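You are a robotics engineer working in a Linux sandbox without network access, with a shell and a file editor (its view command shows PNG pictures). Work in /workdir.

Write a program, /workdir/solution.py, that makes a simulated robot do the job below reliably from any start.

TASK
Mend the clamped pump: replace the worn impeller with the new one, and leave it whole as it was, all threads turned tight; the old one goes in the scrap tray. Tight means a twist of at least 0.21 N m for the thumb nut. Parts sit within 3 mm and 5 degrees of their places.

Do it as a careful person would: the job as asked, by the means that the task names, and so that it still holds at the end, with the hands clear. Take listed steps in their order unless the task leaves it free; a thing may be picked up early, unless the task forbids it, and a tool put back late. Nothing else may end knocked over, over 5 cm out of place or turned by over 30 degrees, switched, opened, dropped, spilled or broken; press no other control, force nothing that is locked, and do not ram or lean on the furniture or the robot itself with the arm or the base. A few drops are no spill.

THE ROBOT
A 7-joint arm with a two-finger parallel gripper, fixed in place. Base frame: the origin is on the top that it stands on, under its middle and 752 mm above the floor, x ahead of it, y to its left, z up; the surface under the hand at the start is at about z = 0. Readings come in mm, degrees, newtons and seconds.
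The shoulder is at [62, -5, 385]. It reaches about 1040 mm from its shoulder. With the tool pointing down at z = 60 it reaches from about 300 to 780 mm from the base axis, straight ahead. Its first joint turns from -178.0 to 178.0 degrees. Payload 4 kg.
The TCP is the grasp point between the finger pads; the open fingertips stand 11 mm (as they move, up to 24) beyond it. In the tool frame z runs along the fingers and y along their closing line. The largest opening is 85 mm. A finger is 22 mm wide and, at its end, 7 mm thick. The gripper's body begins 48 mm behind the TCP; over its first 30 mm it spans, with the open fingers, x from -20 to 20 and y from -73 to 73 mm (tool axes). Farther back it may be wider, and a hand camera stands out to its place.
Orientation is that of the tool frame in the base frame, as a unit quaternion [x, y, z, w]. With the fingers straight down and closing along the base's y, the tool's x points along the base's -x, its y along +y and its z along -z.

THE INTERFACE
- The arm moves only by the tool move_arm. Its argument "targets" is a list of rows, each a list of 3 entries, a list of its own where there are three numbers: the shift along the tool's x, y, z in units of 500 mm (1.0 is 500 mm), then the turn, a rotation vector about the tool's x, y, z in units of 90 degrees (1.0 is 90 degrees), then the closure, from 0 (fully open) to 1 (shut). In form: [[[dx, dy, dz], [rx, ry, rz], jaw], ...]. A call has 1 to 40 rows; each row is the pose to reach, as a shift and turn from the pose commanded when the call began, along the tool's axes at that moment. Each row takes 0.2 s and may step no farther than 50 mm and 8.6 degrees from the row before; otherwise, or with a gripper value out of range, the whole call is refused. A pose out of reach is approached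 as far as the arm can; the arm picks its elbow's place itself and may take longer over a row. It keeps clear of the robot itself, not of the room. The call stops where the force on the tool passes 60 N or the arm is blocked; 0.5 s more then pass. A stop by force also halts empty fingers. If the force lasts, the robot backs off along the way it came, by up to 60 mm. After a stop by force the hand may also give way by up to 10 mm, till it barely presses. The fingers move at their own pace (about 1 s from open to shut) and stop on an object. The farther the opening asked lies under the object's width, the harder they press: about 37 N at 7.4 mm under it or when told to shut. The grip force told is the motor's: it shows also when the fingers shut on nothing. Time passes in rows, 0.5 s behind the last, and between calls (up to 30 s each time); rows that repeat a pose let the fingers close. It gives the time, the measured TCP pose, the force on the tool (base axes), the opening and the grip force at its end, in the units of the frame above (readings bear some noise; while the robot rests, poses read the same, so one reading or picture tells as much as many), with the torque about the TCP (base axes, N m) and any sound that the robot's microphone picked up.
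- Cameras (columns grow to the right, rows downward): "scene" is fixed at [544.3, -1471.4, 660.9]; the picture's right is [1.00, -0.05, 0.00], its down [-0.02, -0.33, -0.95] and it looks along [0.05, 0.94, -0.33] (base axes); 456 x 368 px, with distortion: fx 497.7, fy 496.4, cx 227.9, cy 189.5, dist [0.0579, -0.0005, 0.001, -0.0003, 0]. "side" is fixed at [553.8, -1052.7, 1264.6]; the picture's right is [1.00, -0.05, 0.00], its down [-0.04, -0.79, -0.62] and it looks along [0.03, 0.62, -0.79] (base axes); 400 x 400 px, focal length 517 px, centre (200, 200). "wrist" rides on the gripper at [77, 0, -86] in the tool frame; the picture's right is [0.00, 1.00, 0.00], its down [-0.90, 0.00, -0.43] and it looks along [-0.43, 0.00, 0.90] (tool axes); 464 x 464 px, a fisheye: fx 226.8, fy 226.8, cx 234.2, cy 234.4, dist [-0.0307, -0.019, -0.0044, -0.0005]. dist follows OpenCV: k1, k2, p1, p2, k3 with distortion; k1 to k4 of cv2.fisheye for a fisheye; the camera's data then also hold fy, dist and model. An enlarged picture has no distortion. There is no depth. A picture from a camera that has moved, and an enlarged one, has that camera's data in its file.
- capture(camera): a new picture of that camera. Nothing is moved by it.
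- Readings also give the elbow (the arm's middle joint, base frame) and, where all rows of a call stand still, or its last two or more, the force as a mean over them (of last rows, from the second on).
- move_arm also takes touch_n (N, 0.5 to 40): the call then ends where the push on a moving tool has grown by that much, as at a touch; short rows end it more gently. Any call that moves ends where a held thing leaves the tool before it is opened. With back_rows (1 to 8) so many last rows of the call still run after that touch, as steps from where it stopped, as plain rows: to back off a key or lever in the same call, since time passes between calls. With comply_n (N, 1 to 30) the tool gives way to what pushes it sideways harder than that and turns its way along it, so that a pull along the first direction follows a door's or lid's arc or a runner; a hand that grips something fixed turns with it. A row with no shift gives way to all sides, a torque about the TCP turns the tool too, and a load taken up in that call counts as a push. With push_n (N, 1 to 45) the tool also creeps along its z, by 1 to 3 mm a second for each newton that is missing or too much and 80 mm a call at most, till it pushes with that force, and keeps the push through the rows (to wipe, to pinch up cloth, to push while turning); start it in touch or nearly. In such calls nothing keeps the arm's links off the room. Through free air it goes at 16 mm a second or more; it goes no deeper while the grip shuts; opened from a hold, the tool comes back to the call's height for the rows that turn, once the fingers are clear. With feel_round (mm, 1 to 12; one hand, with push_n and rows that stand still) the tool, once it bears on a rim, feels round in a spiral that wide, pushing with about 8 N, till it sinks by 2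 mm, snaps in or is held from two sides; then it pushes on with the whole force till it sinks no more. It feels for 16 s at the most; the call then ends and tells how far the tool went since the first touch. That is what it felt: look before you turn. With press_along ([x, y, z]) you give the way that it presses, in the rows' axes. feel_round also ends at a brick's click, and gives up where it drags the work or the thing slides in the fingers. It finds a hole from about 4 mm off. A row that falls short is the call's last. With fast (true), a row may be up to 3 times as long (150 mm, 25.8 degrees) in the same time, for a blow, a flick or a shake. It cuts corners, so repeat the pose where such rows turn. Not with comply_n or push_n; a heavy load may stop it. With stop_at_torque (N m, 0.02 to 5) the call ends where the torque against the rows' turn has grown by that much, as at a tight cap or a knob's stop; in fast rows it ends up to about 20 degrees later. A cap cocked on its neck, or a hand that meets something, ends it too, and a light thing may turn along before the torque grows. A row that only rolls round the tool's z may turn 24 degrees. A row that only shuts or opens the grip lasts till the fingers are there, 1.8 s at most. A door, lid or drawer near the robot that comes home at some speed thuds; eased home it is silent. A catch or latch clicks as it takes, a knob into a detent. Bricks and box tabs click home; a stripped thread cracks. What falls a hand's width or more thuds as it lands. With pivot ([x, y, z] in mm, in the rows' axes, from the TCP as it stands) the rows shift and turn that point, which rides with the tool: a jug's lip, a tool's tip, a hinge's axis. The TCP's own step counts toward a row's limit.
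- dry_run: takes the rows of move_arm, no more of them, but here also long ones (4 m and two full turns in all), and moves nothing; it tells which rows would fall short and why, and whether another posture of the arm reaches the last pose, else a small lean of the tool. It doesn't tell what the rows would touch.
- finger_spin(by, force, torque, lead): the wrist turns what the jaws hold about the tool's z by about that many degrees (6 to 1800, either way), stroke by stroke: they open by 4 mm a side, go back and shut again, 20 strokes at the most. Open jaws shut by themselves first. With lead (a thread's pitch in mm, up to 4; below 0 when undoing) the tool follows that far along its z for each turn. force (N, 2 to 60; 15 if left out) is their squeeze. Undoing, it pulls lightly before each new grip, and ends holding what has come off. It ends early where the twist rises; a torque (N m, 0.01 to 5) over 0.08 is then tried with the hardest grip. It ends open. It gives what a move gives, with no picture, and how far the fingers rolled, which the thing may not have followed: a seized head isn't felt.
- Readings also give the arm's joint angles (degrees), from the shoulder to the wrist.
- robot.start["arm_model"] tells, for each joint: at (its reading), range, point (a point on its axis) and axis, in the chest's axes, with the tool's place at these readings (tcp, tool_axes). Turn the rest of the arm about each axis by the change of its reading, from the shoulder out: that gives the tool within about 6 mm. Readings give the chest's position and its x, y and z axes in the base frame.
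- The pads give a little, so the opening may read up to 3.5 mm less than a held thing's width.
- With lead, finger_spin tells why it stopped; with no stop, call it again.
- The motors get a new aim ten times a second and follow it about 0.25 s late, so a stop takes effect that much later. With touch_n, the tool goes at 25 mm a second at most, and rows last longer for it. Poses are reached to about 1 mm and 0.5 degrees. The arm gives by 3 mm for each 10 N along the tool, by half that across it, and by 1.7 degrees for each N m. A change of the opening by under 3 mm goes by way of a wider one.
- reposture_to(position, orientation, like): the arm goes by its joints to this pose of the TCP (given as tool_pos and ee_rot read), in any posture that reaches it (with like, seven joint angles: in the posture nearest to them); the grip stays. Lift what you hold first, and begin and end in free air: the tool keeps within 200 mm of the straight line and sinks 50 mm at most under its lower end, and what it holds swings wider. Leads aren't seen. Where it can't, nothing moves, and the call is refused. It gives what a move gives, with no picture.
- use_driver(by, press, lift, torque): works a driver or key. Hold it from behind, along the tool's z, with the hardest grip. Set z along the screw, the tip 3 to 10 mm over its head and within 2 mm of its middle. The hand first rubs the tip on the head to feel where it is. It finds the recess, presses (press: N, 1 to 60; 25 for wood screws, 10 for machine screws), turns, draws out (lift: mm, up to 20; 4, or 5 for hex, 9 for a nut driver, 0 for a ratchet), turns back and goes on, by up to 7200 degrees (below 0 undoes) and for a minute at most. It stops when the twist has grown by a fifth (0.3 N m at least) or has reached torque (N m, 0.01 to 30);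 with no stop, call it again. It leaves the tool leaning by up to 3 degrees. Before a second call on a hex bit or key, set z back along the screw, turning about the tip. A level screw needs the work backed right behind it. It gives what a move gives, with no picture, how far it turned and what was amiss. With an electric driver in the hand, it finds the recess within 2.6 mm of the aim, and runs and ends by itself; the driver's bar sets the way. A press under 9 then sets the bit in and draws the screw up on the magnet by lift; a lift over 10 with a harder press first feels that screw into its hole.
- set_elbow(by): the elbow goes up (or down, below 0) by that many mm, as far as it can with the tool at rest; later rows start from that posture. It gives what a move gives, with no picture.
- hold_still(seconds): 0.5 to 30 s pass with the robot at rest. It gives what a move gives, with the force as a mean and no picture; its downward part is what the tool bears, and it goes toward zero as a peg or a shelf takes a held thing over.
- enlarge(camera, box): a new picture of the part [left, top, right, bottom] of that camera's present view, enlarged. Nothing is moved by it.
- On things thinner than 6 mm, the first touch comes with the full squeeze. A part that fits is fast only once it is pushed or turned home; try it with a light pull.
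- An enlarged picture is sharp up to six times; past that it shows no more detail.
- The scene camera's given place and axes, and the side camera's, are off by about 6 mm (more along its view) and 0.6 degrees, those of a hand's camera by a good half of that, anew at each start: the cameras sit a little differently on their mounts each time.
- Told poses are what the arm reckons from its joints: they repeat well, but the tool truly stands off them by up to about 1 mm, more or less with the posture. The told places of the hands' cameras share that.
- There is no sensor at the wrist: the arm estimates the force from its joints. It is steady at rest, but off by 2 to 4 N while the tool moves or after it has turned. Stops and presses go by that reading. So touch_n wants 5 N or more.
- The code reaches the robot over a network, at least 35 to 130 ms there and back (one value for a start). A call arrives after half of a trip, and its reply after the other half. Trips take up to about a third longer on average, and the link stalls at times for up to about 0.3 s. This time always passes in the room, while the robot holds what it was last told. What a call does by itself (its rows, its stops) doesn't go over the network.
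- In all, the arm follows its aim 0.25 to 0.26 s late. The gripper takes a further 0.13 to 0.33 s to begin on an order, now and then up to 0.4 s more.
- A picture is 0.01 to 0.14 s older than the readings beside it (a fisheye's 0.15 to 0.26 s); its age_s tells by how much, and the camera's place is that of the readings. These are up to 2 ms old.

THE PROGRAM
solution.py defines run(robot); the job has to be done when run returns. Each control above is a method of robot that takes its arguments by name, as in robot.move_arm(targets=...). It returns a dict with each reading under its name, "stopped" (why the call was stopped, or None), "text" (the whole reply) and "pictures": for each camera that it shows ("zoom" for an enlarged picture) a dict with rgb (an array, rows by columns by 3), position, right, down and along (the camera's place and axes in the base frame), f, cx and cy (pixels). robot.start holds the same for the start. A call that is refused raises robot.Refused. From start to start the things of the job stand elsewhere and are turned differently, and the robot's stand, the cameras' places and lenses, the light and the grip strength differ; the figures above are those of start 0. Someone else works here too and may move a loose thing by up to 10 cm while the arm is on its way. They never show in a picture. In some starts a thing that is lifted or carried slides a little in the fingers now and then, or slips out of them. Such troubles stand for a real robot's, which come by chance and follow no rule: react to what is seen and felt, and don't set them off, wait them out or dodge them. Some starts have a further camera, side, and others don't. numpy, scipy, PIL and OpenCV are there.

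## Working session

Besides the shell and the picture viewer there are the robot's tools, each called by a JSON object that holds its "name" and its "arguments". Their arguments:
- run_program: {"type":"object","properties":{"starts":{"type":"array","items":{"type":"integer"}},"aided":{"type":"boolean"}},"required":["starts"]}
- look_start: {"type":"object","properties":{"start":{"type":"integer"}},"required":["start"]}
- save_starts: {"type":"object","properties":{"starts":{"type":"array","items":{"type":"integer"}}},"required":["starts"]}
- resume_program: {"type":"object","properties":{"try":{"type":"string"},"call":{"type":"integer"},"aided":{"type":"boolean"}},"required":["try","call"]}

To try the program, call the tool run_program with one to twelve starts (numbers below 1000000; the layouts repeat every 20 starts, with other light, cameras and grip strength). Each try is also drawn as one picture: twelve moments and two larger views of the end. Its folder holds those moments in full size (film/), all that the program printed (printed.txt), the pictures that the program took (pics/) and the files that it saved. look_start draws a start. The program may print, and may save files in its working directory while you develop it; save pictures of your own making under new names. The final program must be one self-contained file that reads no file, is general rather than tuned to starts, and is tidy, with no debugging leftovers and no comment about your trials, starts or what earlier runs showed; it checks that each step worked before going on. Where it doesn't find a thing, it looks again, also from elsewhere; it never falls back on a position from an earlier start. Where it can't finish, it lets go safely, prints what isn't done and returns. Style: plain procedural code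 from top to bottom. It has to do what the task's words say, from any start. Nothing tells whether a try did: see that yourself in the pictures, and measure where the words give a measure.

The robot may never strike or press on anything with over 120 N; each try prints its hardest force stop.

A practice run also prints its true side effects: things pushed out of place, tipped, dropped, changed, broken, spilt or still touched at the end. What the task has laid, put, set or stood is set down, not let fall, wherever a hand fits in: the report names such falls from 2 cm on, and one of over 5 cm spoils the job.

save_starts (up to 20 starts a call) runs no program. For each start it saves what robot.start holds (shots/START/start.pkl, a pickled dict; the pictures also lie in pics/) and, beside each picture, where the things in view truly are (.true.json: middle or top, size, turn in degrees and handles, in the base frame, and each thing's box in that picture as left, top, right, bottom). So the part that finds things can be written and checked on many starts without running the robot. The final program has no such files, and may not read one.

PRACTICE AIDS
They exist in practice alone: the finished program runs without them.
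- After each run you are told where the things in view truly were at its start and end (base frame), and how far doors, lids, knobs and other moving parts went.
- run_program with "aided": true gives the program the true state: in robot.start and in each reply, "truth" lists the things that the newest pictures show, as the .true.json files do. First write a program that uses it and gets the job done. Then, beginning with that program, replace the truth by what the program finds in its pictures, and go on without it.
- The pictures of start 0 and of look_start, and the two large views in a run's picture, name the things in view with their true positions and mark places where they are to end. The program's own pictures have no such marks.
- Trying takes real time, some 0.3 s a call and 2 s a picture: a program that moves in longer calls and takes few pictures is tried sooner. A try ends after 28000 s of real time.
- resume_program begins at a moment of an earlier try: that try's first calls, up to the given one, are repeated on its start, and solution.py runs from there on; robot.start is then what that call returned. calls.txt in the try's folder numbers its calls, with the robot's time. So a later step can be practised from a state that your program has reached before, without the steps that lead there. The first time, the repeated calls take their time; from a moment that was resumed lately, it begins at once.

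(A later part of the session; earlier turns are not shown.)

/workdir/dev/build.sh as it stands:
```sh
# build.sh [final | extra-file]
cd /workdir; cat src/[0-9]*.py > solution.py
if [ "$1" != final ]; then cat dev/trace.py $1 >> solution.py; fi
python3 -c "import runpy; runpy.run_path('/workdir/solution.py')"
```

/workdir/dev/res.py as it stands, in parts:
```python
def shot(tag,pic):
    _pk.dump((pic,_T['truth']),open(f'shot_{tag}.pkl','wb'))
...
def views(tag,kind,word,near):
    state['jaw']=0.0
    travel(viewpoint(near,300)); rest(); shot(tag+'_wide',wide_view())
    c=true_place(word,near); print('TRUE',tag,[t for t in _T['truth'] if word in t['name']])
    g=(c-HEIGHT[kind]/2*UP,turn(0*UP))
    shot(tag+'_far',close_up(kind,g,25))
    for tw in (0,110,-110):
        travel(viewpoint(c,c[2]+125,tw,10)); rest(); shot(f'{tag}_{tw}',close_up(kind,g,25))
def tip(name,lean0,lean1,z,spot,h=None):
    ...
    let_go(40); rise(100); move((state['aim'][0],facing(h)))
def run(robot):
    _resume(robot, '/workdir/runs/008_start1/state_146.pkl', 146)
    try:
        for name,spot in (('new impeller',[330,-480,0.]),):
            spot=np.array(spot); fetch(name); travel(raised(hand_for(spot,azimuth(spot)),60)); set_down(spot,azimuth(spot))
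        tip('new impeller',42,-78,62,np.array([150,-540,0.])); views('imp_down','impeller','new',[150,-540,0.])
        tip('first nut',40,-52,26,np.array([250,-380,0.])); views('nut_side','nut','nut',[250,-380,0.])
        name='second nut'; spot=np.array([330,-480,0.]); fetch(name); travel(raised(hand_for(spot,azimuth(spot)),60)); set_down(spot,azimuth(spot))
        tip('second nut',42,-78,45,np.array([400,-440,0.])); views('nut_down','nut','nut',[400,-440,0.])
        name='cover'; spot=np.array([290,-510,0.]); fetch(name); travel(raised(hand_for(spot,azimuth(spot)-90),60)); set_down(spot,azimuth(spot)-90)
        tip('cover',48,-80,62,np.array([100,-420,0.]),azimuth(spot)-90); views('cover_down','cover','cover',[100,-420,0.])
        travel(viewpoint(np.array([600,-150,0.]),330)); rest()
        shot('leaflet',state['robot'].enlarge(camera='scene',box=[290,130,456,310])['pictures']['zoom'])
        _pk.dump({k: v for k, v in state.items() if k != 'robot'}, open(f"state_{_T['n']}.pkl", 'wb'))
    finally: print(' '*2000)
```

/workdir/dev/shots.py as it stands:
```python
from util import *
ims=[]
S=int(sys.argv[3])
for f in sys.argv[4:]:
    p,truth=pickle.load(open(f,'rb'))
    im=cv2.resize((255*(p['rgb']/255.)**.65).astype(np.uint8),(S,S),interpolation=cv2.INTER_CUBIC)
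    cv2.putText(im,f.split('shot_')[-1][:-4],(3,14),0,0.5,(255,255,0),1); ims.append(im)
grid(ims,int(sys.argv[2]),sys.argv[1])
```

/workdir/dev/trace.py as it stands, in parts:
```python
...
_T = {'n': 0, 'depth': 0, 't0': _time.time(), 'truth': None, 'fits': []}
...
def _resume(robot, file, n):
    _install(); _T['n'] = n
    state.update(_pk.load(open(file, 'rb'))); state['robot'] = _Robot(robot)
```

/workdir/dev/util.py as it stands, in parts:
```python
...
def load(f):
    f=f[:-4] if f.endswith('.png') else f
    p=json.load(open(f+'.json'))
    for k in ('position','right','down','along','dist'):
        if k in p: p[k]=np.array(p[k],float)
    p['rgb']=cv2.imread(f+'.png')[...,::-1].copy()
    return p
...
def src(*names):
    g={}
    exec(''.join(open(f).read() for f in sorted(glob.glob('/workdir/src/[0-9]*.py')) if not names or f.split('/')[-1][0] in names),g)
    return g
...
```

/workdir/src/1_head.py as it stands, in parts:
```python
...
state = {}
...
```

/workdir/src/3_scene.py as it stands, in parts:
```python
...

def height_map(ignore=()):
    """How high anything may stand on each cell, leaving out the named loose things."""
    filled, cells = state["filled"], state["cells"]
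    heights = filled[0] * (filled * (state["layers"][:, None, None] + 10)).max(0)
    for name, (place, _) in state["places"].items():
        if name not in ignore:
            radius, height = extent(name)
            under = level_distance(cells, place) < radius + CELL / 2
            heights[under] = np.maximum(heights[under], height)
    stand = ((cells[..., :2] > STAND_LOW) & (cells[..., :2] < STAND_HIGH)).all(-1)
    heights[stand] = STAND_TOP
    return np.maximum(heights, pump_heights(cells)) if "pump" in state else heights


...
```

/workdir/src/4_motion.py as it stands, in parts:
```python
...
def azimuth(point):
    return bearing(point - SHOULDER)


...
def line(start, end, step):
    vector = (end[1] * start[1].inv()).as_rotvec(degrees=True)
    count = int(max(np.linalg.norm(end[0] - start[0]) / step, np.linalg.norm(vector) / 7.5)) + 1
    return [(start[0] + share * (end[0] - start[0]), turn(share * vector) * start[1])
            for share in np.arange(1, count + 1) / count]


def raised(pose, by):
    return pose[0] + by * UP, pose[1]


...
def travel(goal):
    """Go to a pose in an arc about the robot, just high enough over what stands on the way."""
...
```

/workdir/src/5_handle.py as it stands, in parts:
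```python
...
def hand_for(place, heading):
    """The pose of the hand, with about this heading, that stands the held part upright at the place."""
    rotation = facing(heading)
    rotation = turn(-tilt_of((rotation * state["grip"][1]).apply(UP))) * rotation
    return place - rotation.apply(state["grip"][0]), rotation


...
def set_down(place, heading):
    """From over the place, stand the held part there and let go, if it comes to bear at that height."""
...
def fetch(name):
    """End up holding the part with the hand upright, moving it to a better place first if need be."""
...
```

View /workdir/start0/pics/000_side.png

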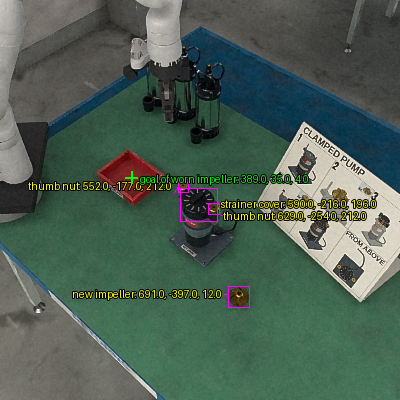

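```bash
cd /workdir/dev && cat > map.py <<'E'
from util import *
g=src()
s=pickle.load(open(sys.argv[1],'rb')); g['state'].update(s)
h=g['height_map']()
im=cv2.applyColorMap((h/300*255).astype(np.uint8),cv2.COLORMAP_JET)
im=cv2.resize(im,None,fx=4,fy=4,interpolation=cv2.INTER_NEAREST)
for v in range(-1000,1001,200):
    p=int((v+1100)/10*4+2)
    cv2.line(im,(p,0),(p,884),(128,128,128),1); cv2.line(im,(0,p),(884,p),(128,128,128),1)
    cv2.putText(im,f'y{v}',(p,12),0,.4,(255,255,255)); cv2.putText(im,f'x{v}',(0,p),0,.4,(255,255,255))
cv2.imwrite('/tmp/map.png',im)
print({k:v[0] for k,v in s['places'].items()}, s['pump'][0])
E
python3 map.py ../runs/008_start1/state_146.pkl; grep -n "Slipped\|left the tool" ../runs/011_*/log.txt | grep "#" | cut -c1-200
```

```text
{'new impeller': array([ 675.7, -303.8,    0. ]), 'tray': array([288.39,  65.42,   4.  ]), 'first nut': array([ 330., -300.,    0.]), 'second nut': array([ 400., -370.,    0.]), 'cover': array([530.,  50.,   0.]), 'worn impeller': array([320.91,  55.52,   4.  ])} [ 484.21 -181.2   172.  ]
../runs/011_start0/log.txt:196:   #145 move_a13 t=333.3 ([496.3 -384.3 100.4] <d -41.4 t-5.3,-6.0>) F[0.8 -0.6 0.5] Tz0.08 g0.0/28 q[-52, 54, -18, 86, 25, 36, -19] ez635 stopped in row 10: the held th
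../runs/011_start11/log.txt:74:   #69 move_a21 t=158.1 ([134.6 -436.3 333.3] <d -1.1 t0.1,0.3>) F[0.1 -0.4 0.6] Tz0.01 g0.0/29 q[-122, 44, -78, 91, 44, 81, 39] ez689 stopped in row 8: the held thing l
../runs/011_start5/log.txt:256:   #180 move_a17 t=354.2 ([111.9 509.1 133.6] <d 111.3 t0.7,-0.0>) F[-1.2 -1.2 0.5] Tz-0.13 g0.0/30 q[66, 50, -30, 92, 32, 46, 2] ez657 stopped in row 7: the held thing 
../runs/011_start6/log.txt:71:   #64 move_a26 t=138.2 ([410.9 -209.6 299.2] <d 37.9 t0.2,0.1>) F[-0.4 -0.4 1.2] Tz0.06 g0.0/31 q[-70, 32, -59, 101, 30, 64, 39] ez743 heard: thud | stopped in row 11: t
../runs/011_start6/log.txt:153:   #122 move_a25 t=277.9 ([516.1 -313.0 243.0] <d 13.3 t0.6,0.4>) F[-0.9 0.2 -3.5] Tz0.29 g0.0/31 q[-58, 50, -46, 75, 36, 70, 23] ez658 heard: thud | stopped in row 15: 
../runs/011_start6/log.txt:259:   #183 move_a15 t=376.1 ([542.4 -204.7 310.5] <d -32.9 t-0.3,-0.4>) F[-0.1 -0.6 2.4] Tz-0.08 g0.0/30 q[-28, 34, -9, 78, 6, 68, -14] ez736 heard: thud | stopped in row 1
../runs/011_start6/log.txt:285:   #197 move_a15 t=395.1 ([487.9 -182.7 305.4] <d -17.2 t-0.2,0.1>) F[-1.9 -2.3 -2.7] Tz-0.05 g0.0/30 q[-32, 27, -13, 91, 7, 63, 0] ez759 heard: thud | stopped in row 15
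```

View /tmp/map.png

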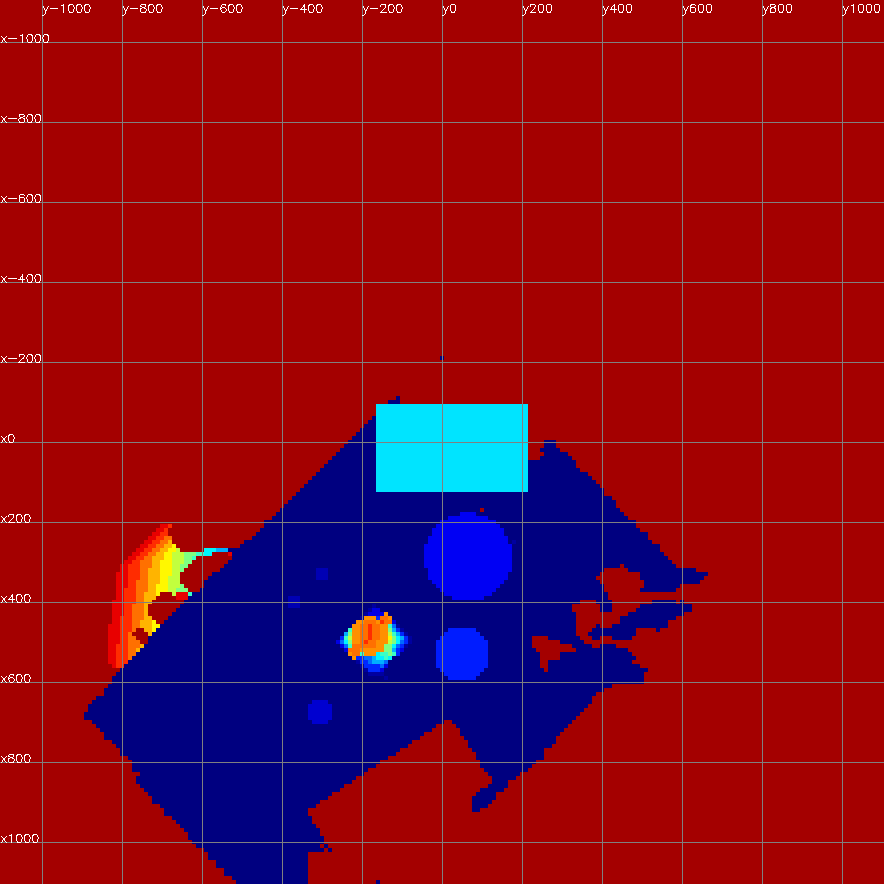

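```bash
cd /workdir && python3 - <<'E'
s=open('dev/res.py').read()
i=s.index('def run(robot)')
s=s[:i]+'''def put(name,spot,tw=0):
    spot=np.array(spot,float); fetch(name); travel(raised(hand_for(spot,azimuth(spot)+tw),60)); set_down(spot,azimuth(spot)+tw)
def run(robot):
    _resume(robot, '/workdir/runs/008_start1/state_146.pkl', 146)
    try:
        shot('leaflet',state['robot'].enlarge(camera='scene',box=[290,130,456,310])['pictures']['zoom'])
        put('new impeller',[470,-480,0.])
        tip('new impeller',42,-78,62,np.array([450,-520,0.])); views('imp_down','impeller','new',[450,-520,0.])
        tip('second nut',42,-78,45,np.array([380,-400,0.])); views('nut_down','nut','nut',[380,-400,0.])
        put('first nut',[560,-400,0.])
        tip('first nut',40,-52,26,np.array([560,-400,0.])); views('nut_side','nut','nut',[560,-400,0.])
        _pk.dump({k: v for k, v in state.items() if k != 'robot'}, open(f"state_{_T['n']}.pkl", 'wb'))
        spot=np.array([620,-10,0.]); put('cover',spot,-90)
        tip('cover',48,-80,62,np.array([560,20,0.]),azimuth(spot)-90); views('cover_down','cover','cover',[560,20,0.])
        _pk.dump({k: v for k, v in state.items() if k != 'robot'}, open(f"state_{_T['n']}.pkl", 'wb'))
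    finally: print(' '*2000)
'''
s=s.replace("""        spot=np.array([620,-10,0.]); put('cover',spot,-90)
        tip('cover',48,-80,62,np.array([560,20,0.]),azimuth(spot)-90); views('cover_down','cover','cover',[560,20,0.])
""","""        spot=np.array([640,-330,0.]); put('cover',spot,-90)
        tip('cover',48,-80,62,np.array([640,-330,0.]),azimuth(spot)-90); views('cover_down','cover','cover',[640,-330,0.])
""")
open('dev/res.py','w').write(s)
E
bash dev/build.sh dev/res.py; ls runs/011_start6; cat runs/011_start6/printed.txt
```

```text
calls.txt
film
film.png
fit_0002.pkl
fit_0007.pkl
fit_0011.pkl
fit_0015.pkl
fit_0019.pkl
fit_0022.pkl
fit_0070.pkl
fit_0073.pkl
fit_0080.pkl
fit_0128.pkl
fit_0131.pkl
fit_0138.pkl
fit_0156.pkl
fit_0163.pkl
fit_0178.pkl
fit_0189.pkl
fit_0192.pkl
fit_0203.pkl
fit_0206.pkl
fit_0213.pkl
fit_0220.pkl
fit_0228.pkl
fit_0234.pkl
fit_0237.pkl
fit_0245.pkl
fit_0252.pkl
fit_0255.pkl
fit_0263.pkl
fit_0316.pkl
fit_0319.pkl
fit_0327.pkl
fit_0366.pkl
log.txt
pics
printed.txt
solution.py
state_0.pkl
state_123.pkl
state_128.pkl
state_142.pkl
state_160.pkl
state_175.pkl
state_184.pkl
state_189.pkl
state_198.pkl
state_203.pkl
state_234.pkl
state_252.pkl
state_286.pkl
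state_30.pkl
state_316.pkl
state_349.pkl
state_65.pkl
state_70.pkl
state_84.pkl
! remove_nut Slipped 
! slide_on Slipped 
! fit_impeller Slipped 
! slide_on Slipped 
! fit_impeller Slipped 
= resisting_twist (first nut) -> 0.19
= resisting_twist (first nut) -> 0.43
= resisting_twist (second nut) -> 0.39
real time 950
```

{"name": "resume_program", "arguments": {"try": "008_start1", "call": 146, "aided": true}}

```text
start 1: the program crashed; ended at 382 s after 23 calls; force stops 0; side effects: rp impeller is still touched; picture: runs/015_start1/film.png
truly, at the start (base frame, mm): new impeller middle [676.0, -303.0, 12.0], turned -18.0 degrees; strainer cover middle [484.0, -180.0, 196.0], turned -45.0 degrees; thumb nut middle [446.0, -142.0, 212.0], turned -45.0 degrees; thumb nut middle [523.0, -219.0, 212.0], turned -45.0 degrees; scrap tray top [283.0, 71.0, 4.0], turned -45.0 degrees; submersible pump middle [533.0, 277.0, 140.0], turned -41.0 degrees
truly, at the end (base frame, mm): new impeller middle [471.0, -501.0, 145.0], turned -58.0 degrees; strainer cover middle [529.0, 51.0, 24.0], turned -84.0 degrees; thumb nut middle [330.0, -298.0, 8.0], turned -145.0 degrees; thumb nut middle [400.0, -369.0, 8.0], turned -129.0 degrees; worn impeller middle [320.0, 56.0, 16.0], turned -10.0 degrees; scrap tray top [283.0, 71.0, 4.0], turned -45.0 degrees
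                                                                                                                                                                                                                                                                                                                                                                                                                                                                                                                                                                                                                                                                                                                                                                                                                                                                                                                                                                                                                                                                                                                                                                                                                                                                                                                                                                                                                                                                                                                                                                                                                                                                                                                                                
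Traceback (most recent call last):
  File "solution.py", line 1394, in run
    tip('new impeller',42,-78,62,np.array([450,-520,0.])); views('imp_down','impeller','new',[450,-520,0.])
    ~~~^^^^^^^^^^^^^^^^^^^^^^^^^^^^^^^^^^^^^^^^^^^^^^^^^^
  File "solution.py", line 1385, in tip
    move((at_height(spot,150),facing(h,lean1))); move((at_height(spot,z),facing(h,lean1)))
                                                 ~~~~^^^^^^^^^^^^^^^^^^^^^^^^^^^^^^^^^^^^^
  File "solution.py", line 592, in move
    raise Stuck("the arm was stopped on its way")
<run_path>.Stuck: the arm was stopped on its way
```

```bash
cd /workdir && grep "#" runs/015_start1/printed.txt | tail -8 | cut -c1-420; grep "#" runs/014_start1/printed.txt | tail -32 | head -14| cut -c1-220; cd dev; python3 shots.py /tmp/a.png 1 800 ../runs/015_start1/shot_leaflet.pkl
```

```text
   #162 move_a19 t=365.5 ([478.0 -472.6 89.2] <d -139.9 t-27.4,32.1>) F[-1.6 1.1 4.5] Tz0.28 g37.5/0 q[-17, 78, 39, 50, 2, 70, -109] ez466 
   #163 move_a17 t=369.5 ([478.2 -473.1 40.3] <d -139.8 t-27.4,31.9>) F[-0.6 -2.7 0.2] Tz-0.28 g37.5/0 q[-18, 83, 38, 47, 1, 68, -111] ez430 
   #164 move_a1 t=370.9 ([478.8 -473.3 39.5] <d -139.8 t-27.4,31.9>) F[-1.5 -1.3 0.1] Tz-0.12 g19.5/40 q[-18, 84, 38, 47, 1, 68, -111] ez429 
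   #165 move_a9 t=373.3 ([478.0 -472.8 129.8] <d -139.9 t-27.4,31.9>) F[0.1 -0.2 -1.6] Tz-0.13 g19.5/40 q[-17, 74, 39, 51, 3, 72, -107] ez493 
   #166 move_a14 t=376.8 ([450.2 -520.6 150.9] <d -143.3 t-0.1,0.2>) F[-0.6 0.1 -2.6] Tz-0.25 g19.5/40 q[-46, 61, 18, 55, -17, 66, -81] ez589 
   #167 move_a11 t=380.0 ([449.5 -518.4 149.8] <d -143.2 t46.6,-62.7>) F[0.3 1.4 -2.1] Tz-0.59 g19.5/40 q[-79, 102, -18, 3, -53, 109, -68] ez295 
   #168 move_a5 t=381.1 ([449.3 -517.7 141.7] <d -143.4 t46.4,-62.7>) F[0.5 0.5 -1.4] Tz-0.52 g19.5/40 q[-78, 104, -18, 1, -53, 110, -69] ez286 out of reach, approached as far as the arm can: row 1 (row 1: joint 4 at its end (1 is at the shoulder); short by 10.0 mm and 0.0 degrees)
   #169 move_a3 t=382.3 ([449.3 -517.7 141.8] <d -143.4 t46.4,-62.7>) F[0.2 1.4 -1.3] Tz-0.65 g19.5/40 q[-78, 104, -18, 1, -53, 110, -69] ez286 
> pick_up (new impeller) #146 t=336.4 real=1
   #147 move_a19 t=340.9 ([674.1 -305.0 94.2] <d -26.3 t0.1,0.1>) F[-1.1 0.1 0.9] Tz0.1 g38.1/0 q[-29, 71, -10, 42, 10, 68, -4] ez523 
   #148 move_a1 t=341.7 ([673.7 -305.2 95.0] <d -26.3 t-0.1,0.0>) F[-0.5 0.5 -0.2] Tz0.1 g38.1/0 q[-29, 71, -9, 42, 10, 67, -4] ez525 
   #150 move_a2 t=343.0 ([676.5 -304.2 61.9] <d -26.3 t-0.1,-0.1>) F[-1.1 -1.5 1.0] Tz0.09 g38.1/0 q[-29, 74, -9, 42, 10, 65, -4] ez504 
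   #151 move_a8 t=345.2 ([675.5 -304.1 38.8] <d -26.3 t-0.1,0.0>) F[-0.4 -0.7 -0.4] Tz0.08 g38.1/0 q[-30, 76, -11, 42, 12, 63, -5] ez489 
   #152 move_a1 t=346.6 ([675.6 -304.0 38.9] <d -26.3 t0.0,0.0>) F[0.5 0.3 -0.4] Tz0.04 g20.1/40 q[-30, 76, -11, 42, 12, 63, -5] ez489 
   #153 move_a4 t=348.0 ([675.3 -304.3 54.0] <d -26.3 t-0.1,0.0>) F[0.9 1.1 -2.3] Tz0.05 g20.1/40 q[-30, 74, -11, 42, 11, 64, -5] ez499 
   #154 move_a31 t=355.0 ([329.6 -479.5 98.4] <d -60.8 t-0.1,-0.2>) F[1.5 1.5 -1.8] Tz-0.06 g20.1/40 q[-64, 53, -6, 84, 6, 43, -5] ez637 
> set_down ([330.0 -480.0 0.0] -60.64) #154 t=355.0 real=21
   #155 move_a1 t=355.9 ([329.4 -479.4 98.2] <d -60.8 t-0.1,-0.2>) F[0.0 1.4 -0.9] Tz-0.08 g20.1/39 q[-64, 53, -6, 84, 6, 43, -5] ez637 
   #157 move_a1 t=356.8 ([330.1 -479.0 84.8] <d -60.8 t-0.3,-0.8>) F[0.8 0.8 -1.7] Tz-0.02 g20.1/40 q[-64, 54, -6, 85, 6, 40, -5] ez630 
   #158 move_a18 t=361.2 ([329.6 -479.2 38.6] <d -60.9 t-0.2,-0.7>) F[-1.5 1.2 1.0] Tz0.0 g20.1/40 q[-64, 59, -5, 84, 6, 36, -5] ez600 stopped in row 18: touch
   #159 move_a1 t=362.4 ([329.6 -479.2 38.6] <d -60.9 t-0.2,-0.7>) F[-1.4 0.2 -0.6] Tz0.01 g33.9/0 q[-64, 59, -5, 84, 6, 36, -5] ez600 
   #160 move_a3 t=363.6 ([330.0 -479.1 84.6] <d -60.9 t-0.2,-0.7>) F[1.0 -0.4 -0.5] Tz-0.07 g33.9/0 q[-64, 54, -5, 85, 6, 40, -4] ez630 
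```

View /tmp/a.png

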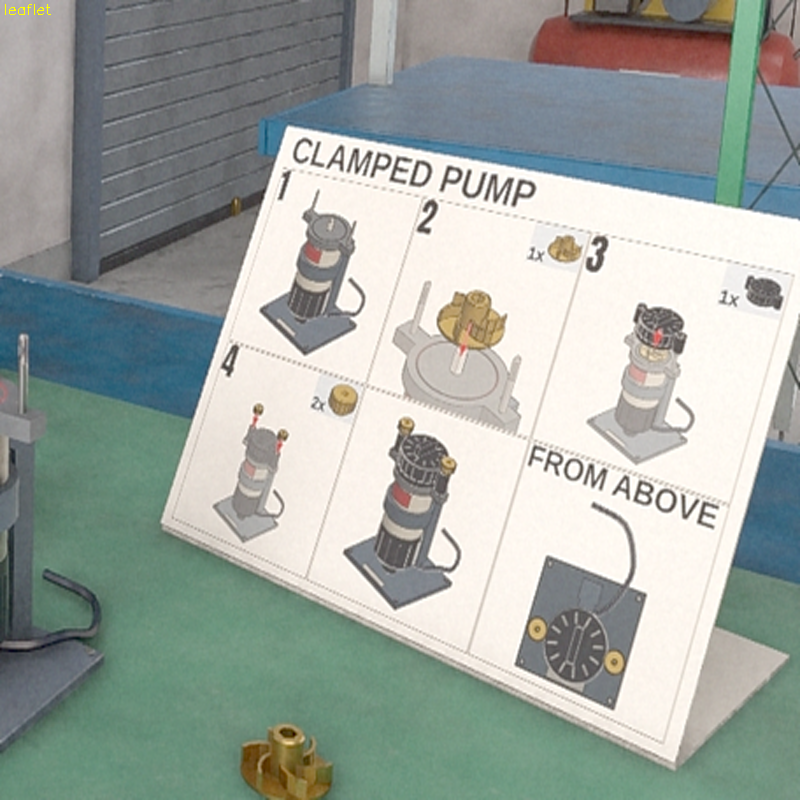

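```bash
cd /workdir && python3 - <<'E'
s=open('dev/res.py').read()
i=s.index('def run(robot)')
open('dev/stage.py','w').write(s[:i]+'''def dump():
    _pk.dump({k: v for k, v in state.items() if k != 'robot'}, open(f"state_{_T['n']}.pkl", 'wb')); print('DUMP',_T['n'])
''')
open('dev/res.py','w').write('''def run(robot):
    _resume(robot, '/workdir/runs/008_start1/state_146.pkl', 146)
    try:
        put('first nut',[560,-480,0.])
        tip('second nut',42,-78,45,np.array([290,-340,0.])); views('nut_down','nut','nut',[290,-340,0.])
        put('new impeller',[430,-420,0.])
        tip('new impeller',42,-78,62,np.array([410,-420,0.])); views('imp_down','impeller','new',[410,-420,0.])
        tip('first nut',40,-52,26,np.array([530,-380,0.])); views('nut_side','nut','nut',[530,-380,0.])
        dump()
    finally: print(' '*2000)
''')
E
bash dev/build.sh "dev/stage.py dev/res.py"
```

```text
(no output)
```

{"name": "resume_program", "arguments": {"try": "008_start1", "call": 146, "aided": true}}

```text
start 1: the program ran to its end; ended at 534 s after 102 calls; force stops 0; side effects: none; picture: runs/016_start1/film.png
truly, at the start (base frame, mm): new impeller middle [676.0, -303.0, 12.0], turned -18.0 degrees; strainer cover middle [484.0, -180.0, 196.0], turned -45.0 degrees; thumb nut middle [446.0, -142.0, 212.0], turned -45.0 degrees; thumb nut middle [523.0, -219.0, 212.0], turned -45.0 degrees; scrap tray top [283.0, 71.0, 4.0], turned -45.0 degrees; submersible pump middle [533.0, 277.0, 140.0], turned -41.0 degrees
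truly, at the end (base frame, mm): new impeller middle [395.0, -421.0, 16.0], turned -72.0 degrees; strainer cover middle [529.0, 51.0, 24.0], turned -84.0 degrees; thumb nut middle [546.0, -366.0, 14.0], turned 141.0 degrees; thumb nut middle [400.0, -369.0, 8.0], turned -129.0 degrees; worn impeller middle [320.0, 56.0, 16.0], turned -10.0 degrees; scrap tray top [283.0, 71.0, 4.0], turned -45.0 degrees; leaflet middle [884.0, -103.0, 133.0], turned -57.0 degrees
9] ez610 hardest press of base, trunk or arm so far: 46 N | stops so far: 4
   #246 move_a32 t=532.7 ([554.2 -360.5 139.0] <d -146.9 t0.1,-0.1>) F[-0.3 1.0 -0.9] Tz-0.04 g85.2/0 q[-21, 59, 32, 68, -32, 62, -91] ez601 hardest press of base, trunk or arm so far: 46 N | stops so far: 4
   #247 move_a1 t=533.5 ([554.2 -360.7 139.1] <d -146.8 t0.1,-0.1>) F[0.0 1.5 -0.4] Tz-0.03 g85.2/0 q[-21, 59, 32, 68, -32, 62, -91] ez601 hardest press of base, trunk or arm so far: 46 N | stops so far: 4
DUMP 248
```

```bash
cd /workdir && grep -n "hardest\|TRUE" runs/016_start1/printed.txt | head -3 | cut -c1-420; grep "TRUE" runs/016_start1/printed.txt | cut -c1-500; grep -n "stopped\|take_hold" runs/016_start1/printed.txt | cut -c1-330; cd dev; python3 shots.py /tmp/a.png 5 300 ../runs/016_start1/shot_*.pkl
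```

```text
26:   #162 move_a17 t=368.2 ([413.3 -371.8 44.1] <d -138.4 t-29.0,30.2>) F[-0.4 1.5 -2.3] Tz0.13 g45.6/0 q[-3, 74, 40, 82, 0, 48, -115] ez497 the wrist leant on something, up to 38 N | hardest press of base, trunk or arm so far: 34 N | stops so far: 1 | stopped in row 17: the arm was blocked (hand on something outside); the commanded pose is now the measured one
27:   #163 move_a6 t=370.3 ([411.9 -371.7 43.1] <d -138.2 t-28.8,30.1>) F[-0.4 -0.9 1.9] Tz-0.03 g45.6/0 q[-3, 74, 40, 82, 0, 48, -115] ez498 the wrist leant on something, up to 52 N | hardest press of base, trunk or arm so far: 46 N | stops so far: 2 | stopped in row 6: the arm was blocked (hand on something outside); the commanded pose is now the measured one
28:   #164 move_a5 t=372.3 ([411.2 -372.2 42.4] <d -138.4 t-28.8,30.3>) F[2.2 -1.3 -1.7] Tz-0.33 g45.6/0 q[-3, 74, 40, 82, 0, 48, -115] ez496 the wrist leant on something, up to 46 N | hardest press of base, trunk or arm so far: 46 N | stops so far: 3 | stopped in row 5: the arm was blocked; the commanded pose is now the measured one
TRUE nut_down [{'name': 'thumb nut', 'centre': [560.0, -479.0, 8.0], 'size': [28.0, 28.0, 16.0], 'yaw': -140.0, 'tilt': 0, 'foot_top_z': [0.0, 16.0]}, {'name': 'thumb nut', 'centre': [400.0, -369.0, 8.0], 'size': [28.0, 28.0, 16.0], 'yaw': -129.0, 'tilt': 0, 'foot_top_z': [0.0, 16.0]}]
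TRUE imp_down [{'name': 'new impeller', 'centre': [395.0, -421.0, 16.0], 'size': [56.0, 55.0, 24.0], 'yaw': -72.0, 'tilt': 146, 'foot_top_z': [-10.0, 41.0]}]
TRUE nut_side [{'name': 'thumb nut', 'centre': [546.0, -366.0, 14.0], 'size': [28.0, 28.0, 16.0], 'yaw': 141.0, 'tilt': 90, 'foot_top_z': [-4.0, 32.0]}, {'name': 'thumb nut', 'centre': [400.0, -369.0, 8.0], 'size': [28.0, 28.0, 16.0], 'yaw': -129.0, 'tilt': 0, 'foot_top_z': [0.0, 16.0]}]
10:= take_hold (first nut ([329.7 -299.1 0.0] <u -138.8 t0.0,0.0>)) -> True
20:   #158 move_a18 t=357.0 ([559.9 -479.9 28.0] <d -43.8 t1.0,0.3>) F[-0.5 -1.1 0.6] Tz0.0 g27.6/40 q[-46, 79, -6, 36, 6, 66, -2] ez467 stopped in row 18: touch
26:   #162 move_a17 t=368.2 ([413.3 -371.8 44.1] <d -138.4 t-29.0,30.2>) F[-0.4 1.5 -2.3] Tz0.13 g45.6/0 q[-3, 74, 40, 82, 0, 48, -115] ez497 the wrist leant on something, up to 38 N | hardest press of base, trunk or arm so far: 34 N | stops so far: 1 | stopped in row 17: the arm was blocked (hand on something outside); the comm
27:   #163 move_a6 t=370.3 ([411.9 -371.7 43.1] <d -138.2 t-28.8,30.1>) F[-0.4 -0.9 1.9] Tz-0.03 g45.6/0 q[-3, 74, 40, 82, 0, 48, -115] ez498 the wrist leant on something, up to 52 N | hardest press of base, trunk or arm so far: 46 N | stops so far: 2 | stopped in row 6: the arm was blocked (hand on something outside); the comma
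28:   #164 move_a5 t=372.3 ([411.2 -372.2 42.4] <d -138.4 t-28.8,30.3>) F[2.2 -1.3 -1.7] Tz-0.33 g45.6/0 q[-3, 74, 40, 82, 0, 48, -115] ez496 the wrist leant on something, up to 46 N | hardest press of base, trunk or arm so far: 46 N | stops so far: 3 | stopped in row 5: the arm was blocked; the commanded pose is now the measure
29:   #165 move_a5 t=374.1 ([410.1 -373.0 43.6] <d -138.3 t-29.0,30.6>) F[-0.8 -0.2 1.3] Tz0.14 g45.6/0 q[-3, 74, 40, 82, 0, 48, -115] ez495 the wrist leant on something, up to 45 N | hardest press of base, trunk or arm so far: 46 N | stops so far: 4 | stopped in row 5: the arm was blocked; the commanded pose is now the measured
34:= take_hold (second nut ([400.0 -370.0 0.0] <u -132.3 t0.0,0.0>)) -> False
60:= take_hold (new impeller ([675.7 -304.0 0.0] <u -18.0 t0.0,0.0>)) -> True
70:   #200 move_a18 t=438.8 ([430.9 -420.1 38.3] <d -48.8 t-0.7,-1.2>) F[-1.3 0.5 0.0] Tz-0.06 g20.1/40 q[-49, 60, 0, 83, -1, 36, 1] ez598 hardest press of base, trunk or arm so far: 46 N | stops so far: 4 | stopped in row 18: touch
79:= take_hold (new impeller ([430.0 -420.0 0.0] <u -40.7 t0.0,0.0>)) -> True
100:= take_hold (first nut ([560.0 -480.0 0.0] <u -134.6 t0.0,0.0>)) -> True
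```

View /tmp/a.png

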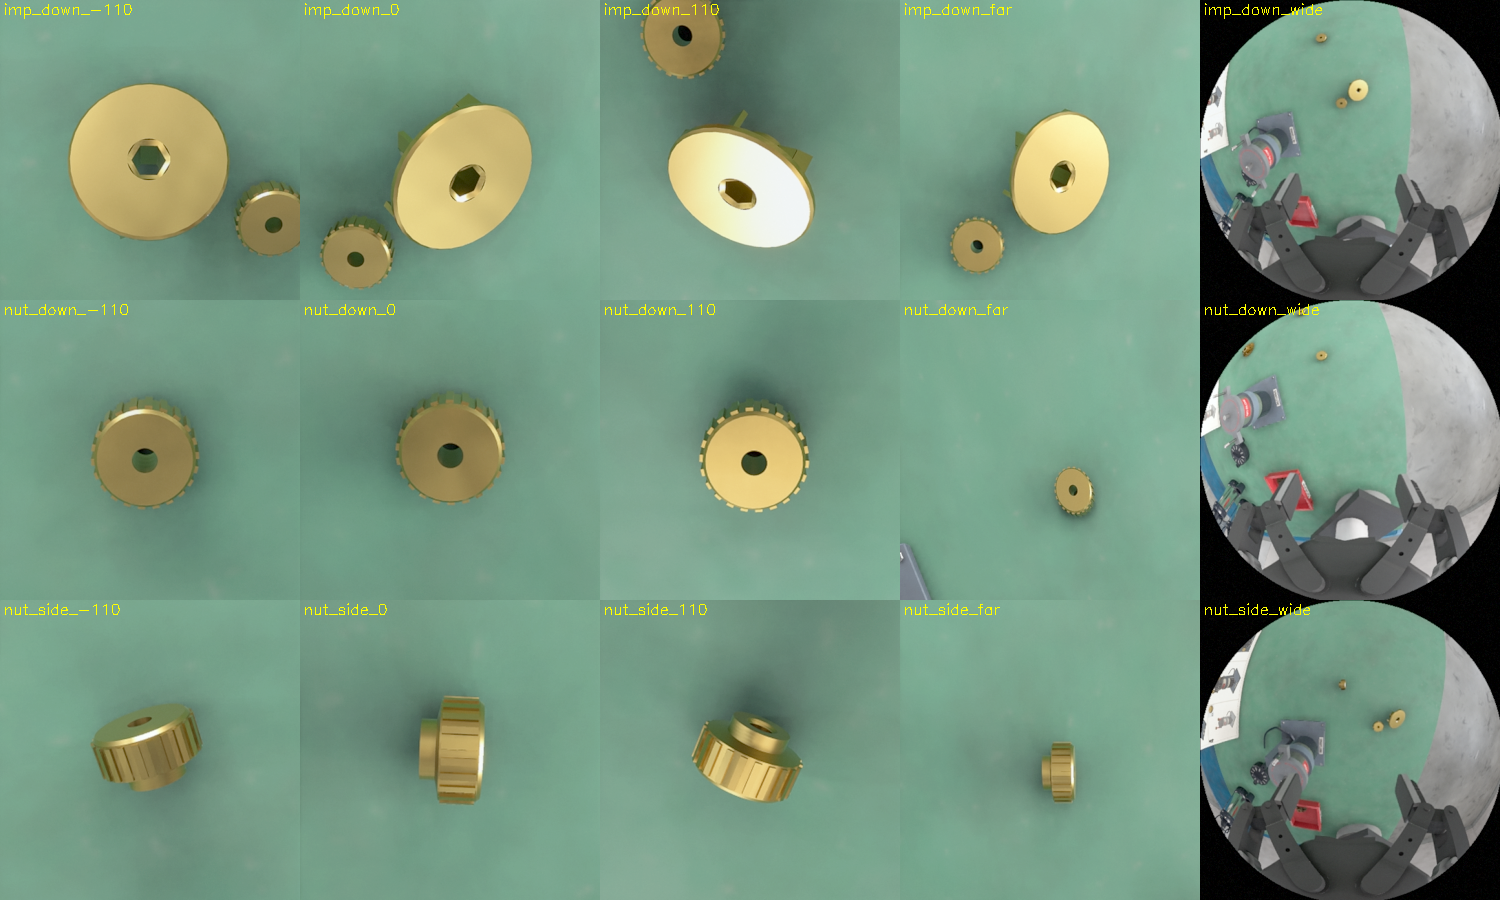

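```bash
cd /workdir && cat > dev/res.py <<'E'
def run(robot):
    _resume(robot, '/workdir/runs/008_start1/state_146.pkl', 146)
    try:
        put('first nut',[640,-400,0.])
        put('second nut',[420,-470,0.])
        tip('second nut',42,-78,45,np.array([290,-340,0.])); views('nut_down','nut','nut',[290,-340,0.])
        dump()
        spot=np.array([470,-460,0.]); put('cover',spot,-90)
        tip('cover',48,-80,66,np.array([430,-410,0.]),azimuth(spot)-90); views('cover_down','cover','cover',[430,-410,0.])
        dump()
    finally: print(' '*2000)
E
bash dev/build.sh "dev/stage.py dev/res.py"
```

```text
(no output)
```

{"name": "resume_program", "arguments": {"try": "008_start1", "call": 146, "aided": true}}

```text
start 1: the program ran to its end; ended at 502 s after 88 calls; force stops 0; side effects: none; picture: runs/017_start1/film.png
truly, at the start (base frame, mm): new impeller middle [676.0, -303.0, 12.0], turned -18.0 degrees; strainer cover middle [484.0, -180.0, 196.0], turned -45.0 degrees; thumb nut middle [446.0, -142.0, 212.0], turned -45.0 degrees; thumb nut middle [523.0, -219.0, 212.0], turned -45.0 degrees; scrap tray top [283.0, 71.0, 4.0], turned -45.0 degrees; submersible pump middle [533.0, 277.0, 140.0], turned -41.0 degrees
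truly, at the end (base frame, mm): new impeller middle [676.0, -303.0, 12.0], turned -18.0 degrees; strainer cover middle [519.0, -332.0, 24.0], turned 131.0 degrees; thumb nut middle [640.0, -398.0, 8.0], turned -131.0 degrees; thumb nut middle [299.0, -334.0, 8.0], turned 30.0 degrees; worn impeller middle [320.0, 56.0, 16.0], turned -10.0 degrees; scrap tray top [283.0, 71.0, 4.0], turned -45.0 degrees; leaflet middle [884.0, -103.0, 133.0], turned -57.0 degrees
.0>) F[1.0 0.7 -0.8] Tz0.26 g85.2/0 q[-54, 56, -34, 77, 34, 57, 88] ez625 
   #230 move_a1 t=493.6 ([516.1 -341.6 149.0] <d 74.2 t-0.2,0.0>) F[1.9 -0.6 -0.2] Tz0.2 g85.2/0 q[-54, 56, -34, 77, 34, 57, 88] ez626 
   #232 move_a33 t=500.9 ([527.0 -327.0 149.1] <d -145.7 t-0.3,0.0>) F[-0.2 0.0 0.2] Tz0.09 g85.2/0 q[-24, 51, 20, 79, -19, 53, -97] ez648 
   #233 move_a1 t=501.9 ([526.7 -326.9 148.8] <d -145.6 t-0.3,0.0>) F[-0.4 1.1 0.5] Tz0.07 g85.2/0 q[-24, 51, 20, 79, -19, 53, -97] ez648 
DUMP 234
```

```bash
cd /workdir && grep "TRUE\|DUMP" runs/017_start1/printed.txt | cut -c1-500; cd dev; python3 shots.py /tmp/a.png 5 320 ../runs/017_start1/shot_*.pkl
```

```text
TRUE nut_down [{'name': 'thumb nut', 'centre': [640.0, -398.0, 8.0], 'size': [28.0, 28.0, 16.0], 'yaw': -131.0, 'tilt': 0, 'foot_top_z': [0.0, 16.0]}, {'name': 'thumb nut', 'centre': [299.0, -334.0, 8.0], 'size': [28.0, 28.0, 16.0], 'yaw': 30.0, 'tilt': 180, 'foot_top_z': [0.0, 16.0]}]
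DUMP 197
TRUE cover_down [{'name': 'strainer cover', 'centre': [519.0, -332.0, 24.0], 'size': [127.0, 86.0, 47.0], 'yaw': 131.0, 'tilt': 0, 'foot_top_z': [0.0, 47.0]}]
DUMP 234
```

View /tmp/a.png

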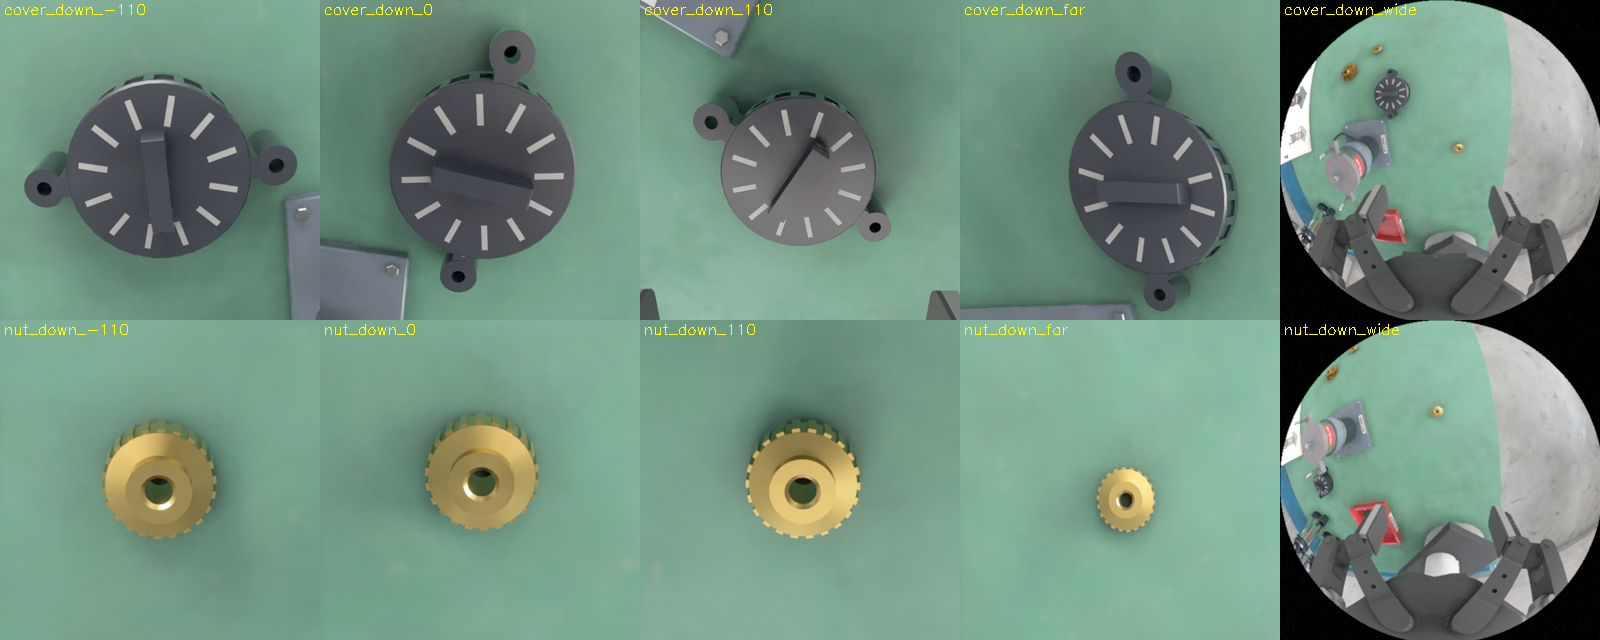

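```bash
cd /workdir && grep -h "finger0" runs/011_start{2,12}/log.txt runs/012_start1/printed.txt runs/010_start1/printed.txt | sed 's/.*ez[0-9]* //' | cut -c1-330; python3 - <<'E'
import pickle,glob
s=pickle.load(open(sorted(glob.glob('shots/*/start.pkl'))[0],'rb'))
print(s.keys()); m=s['arm_model']; print([j['range'] for j in m['joints']] if 'joints' in m else m)
E
grep -h "= grip" runs/011_start{0,5,6,11}/log.txt | cut -c1-90 | head -50
```

```text
fingers rolled: 184.0 | strokes: 3 | stopped: the twist at the wrist rose to the torque asked for
fingers rolled: 164.0 | strokes: 3 | stopped: the twist at the wrist rose to the torque asked for
fingers rolled: 446.0 | strokes: 8
fingers rolled: 23.0 | strokes: 2 | stopped: the twist at the wrist rose to the torque asked for
fingers rolled: 1.0 | strokes: 2 | stopped: the twist at the wrist rose to the torque asked for
fingers rolled: 1.0 | strokes: 2 | stopped: the twist at the wrist rose to the torque asked for
dict_keys(['stopped', 'text', 't', 'tool_pos', 'ee_rot', 'ft_force', 'wrist_torque', 'finger_gap', 'gripper_force', 'joint angles', 'elbow', 'chest position', 'chest axes', 'pictures', 'arm_model'])
{'at': [17.82, 26.33, 46.9, 76.39, -18.96, 85.16, -152.34], 'range': [[-175.0, 175.0], [-126.0, 126.0], [-175.0, 175.0], [2.0, 145.0], [-175.0, 175.0], [-117.0, 117.0], [-175.0, 175.0]], 'point': [[60.0, 0.0, -128.3], [61.6, -5.1, 0.0], [152.4, 17.4, 188.6], [243.9, 51.4, 375.1], [430.6, -39.4, 355.6], [524.3, -88.1, 346.7], [524.5, -88.1, 179.3]], 'axis': [[0.0, 0.0, 1.0], [-0.306, 0.952, 0.0], [-0.4223, -0.1358, -0.8962], [0.4139, 0.8507, -0.3239], [-0.8832, 0.4615, 0.0836], [0.4631, 0.8863, -0.0001], [-0.0006, 0.0004, 1.0]], 'slides': [False, False, False, False, False, False, False], 'tcp': [524.5, -88.1, 37.2], 'tool_axes':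 [[-1.0, -0.0012, -0.0006], [-0.0012, 1.0, -0.0004], [0.0006, -0.0004, -1.0]]}
= grip ([-1.5 0.2 27.4] <d 90.2 t0.7,0.5>) part ([387.9 -229.4 59.3] <u -125.0 t0.4,-0.7>)
= grip ([-0.9 0.4 27.7] <d 86.1 t0.4,0.8>) part ([469.4 -369.9 59.7] <u -127.9 t-0.2,-0.8>
= grip ([-0.3 0.2 57.2] <d -90.0 t-0.1,-0.1>) part ([659.8 10.7 61.0] <u 91.3 t0.1,-0.1>) 
= grip ([-0.8 0.7 39.3] <d -1.4 t-0.2,-0.2>) part ([588.7 -215.4 200.2] <u -45.2 t0.1,0.1>
= grip ([0.3 -0.3 57.6] <d -90.0 t0.1,-0.1>) part ([590.7 -215.4 223.9] <u 135.1 t0.1,0.0>
= grip ([-0.3 -0.6 27.2] <d 86.4 t0.1,-0.1>) part ([551.0 -177.2 223.2] <u 3.8 t-0.1,0.2>)
= grip ([-0.4 -0.7 27.1] <d 83.3 t0.1,-0.3>) part ([627.1 -253.9 223.5] <u 2.2 t-0.1,0.1>)
= grip ([-0.5 -0.4 29.4] <d 178.4 t-0.2,1.5>) part ([419.3 379.8 57.7] <u -132.0 t0.9,-1.1
= grip ([0.3 -0.8 26.5] <d 174.6 t0.1,0.5>) part ([69.7 600.3 60.2] <u -85.3 t0.7,0.2>) [(
= grip ([-0.6 -0.6 57.7] <d -90.3 t-0.1,0.2>) part ([9.7 470.1 59.9] <u -173.7 t-0.1,-0.1>
= grip ([-2.7 -0.5 40.7] <d 61.9 t0.0,-8.2>) part ([489.4 470.2 59.5] <u -14.3 t-0.2,0.1>)
= grip ([-1.4 -0.4 38.9] <d 61.5 t-0.0,-0.6>) part ([284.8 519.2 200.0] <u -14.4 t-0.2,0.4
= grip ([0.4 -0.5 58.7] <d 89.9 t-0.1,0.1>) part ([285.1 520.0 224.3] <u 45.4 t-0.1,-0.1>)
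= grip ([1.6 -0.2 26.9] <d 175.8 t0.4,0.2>) part ([246.9 480.9 223.6] <u 2.8 t-0.5,0.1>) [
= grip ([1.1 -0.2 26.7] <d 172.7 t0.1,0.6>) part ([323.3 558.5 223.5] <u 1.9 t0.1,0.7>) [(
= grip ([-0.9 0.1 27.4] <d -129.1 t0.4,0.2>) part ([329.2 -299.3 59.0] <u 80.8 t0.2,-1.0>)
= grip ([-0.3 -0.1 27.9] <d -53.0 t0.5,0.4>) part ([499.1 -389.3 59.9] <u 11.3 t-0.0,-0.7>
= grip ([-0.1 -0.4 58.1] <d -89.9 t0.1,-0.0>) part ([579.2 31.2 59.4] <u 93.3 t0.0,0.4>) [
= grip ([-12.0 0.1 41.5] <d -66.1 t0.0,-32.9>) part ([389.4 -400.1 59.7] <u 15.5 t-0.2,-0.
= grip ([-0.7 0.2 39.1] <d -64.5 t0.2,0.1>) part ([484.3 -180.0 199.9] <u 13.7 t0.4,0.0>) 
= grip ([-0.7 -0.6 58.7] <d -90.1 t0.0,-0.3>) part ([484.0 -180.5 223.5] <u 135.1 t-0.2,-0
= grip ([1.1 -0.5 27.1] <d -125.8 t-0.4,0.4>) part ([444.6 -141.2 223.9] <u -144.6 t0.4,-0
= grip ([0.8 -0.3 27.1] <d -52.0 t-0.7,0.3>) part ([521.4 -217.9 223.7] <u 136.5 t-0.0,-1.
```

```bash
cd /workdir/dev && cat > t5.py <<'E'
from util import *
g=src('1','2')
for d in sorted(glob.glob('../runs/011_*')):
    out=[]
    for f in sorted(glob.glob(d+'/fit_*.pkl')):
        p,kind,guess,r,caller,truth=pickle.load(open(f,'rb'))
        if kind!='impeller' or r[1]<.5: continue
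        t=min([t for t in truth if 'impeller' in t['name'] and 'centre' in t],key=lambda t:np.linalg.norm(np.array(t['centre'])-r[0][0]))
        m=g['colours'](p)['brass']
        hsv=cv2.cvtColor(p['rgb'].astype(np.float32)/255,cv2.COLOR_RGB2HSV)
        out.append(f"{t['name'][0]}{np.median(hsv[m][:,0]):.0f}/{np.median(hsv[m][:,1]):.2f}")
    print(d[-7:],' '.join(out))
E
python3 t5.py
```

```text
_start0 n40/0.69 w32/0.47 n40/0.68 n41/0.67 n40/0.70 n38/0.77 n39/0.70
start10 n39/0.64 w29/0.44 n38/0.67 n37/0.76 n38/0.66
start11 n44/0.62
start12 n41/0.64 w31/0.44 n40/0.67 n39/0.75 n39/0.68
_start2 n41/0.65 w31/0.43 n40/0.68 n38/0.79 n40/0.67
_start3 n41/0.67 w32/0.44 n41/0.67 n41/0.68 n40/0.69 n39/0.78 n40/0.70
_start4 n42/0.65 w33/0.42 n41/0.66 n41/0.70 n41/0.68 n40/0.76 n40/0.69
_start5 n46/0.62 w39/0.37 n46/0.61 n45/0.66 n46/0.62 n43/0.71 n45/0.64
_start6 n42/0.65 w33/0.45 n41/0.67 n42/0.64 n41/0.68 n40/0.71 n41/0.66 n42/0.65 n40/0.69 n39/0.76 n40/0.68
_start7 n38/0.70 w29/0.49 n37/0.70 n36/0.79 n36/0.71
_start8 n40/0.70 w32/0.43 n41/0.66 n40/0.74 n40/0.68
_start9 n41/0.63 w30/0.41 n40/0.66 n39/0.72 n39/0.66
```

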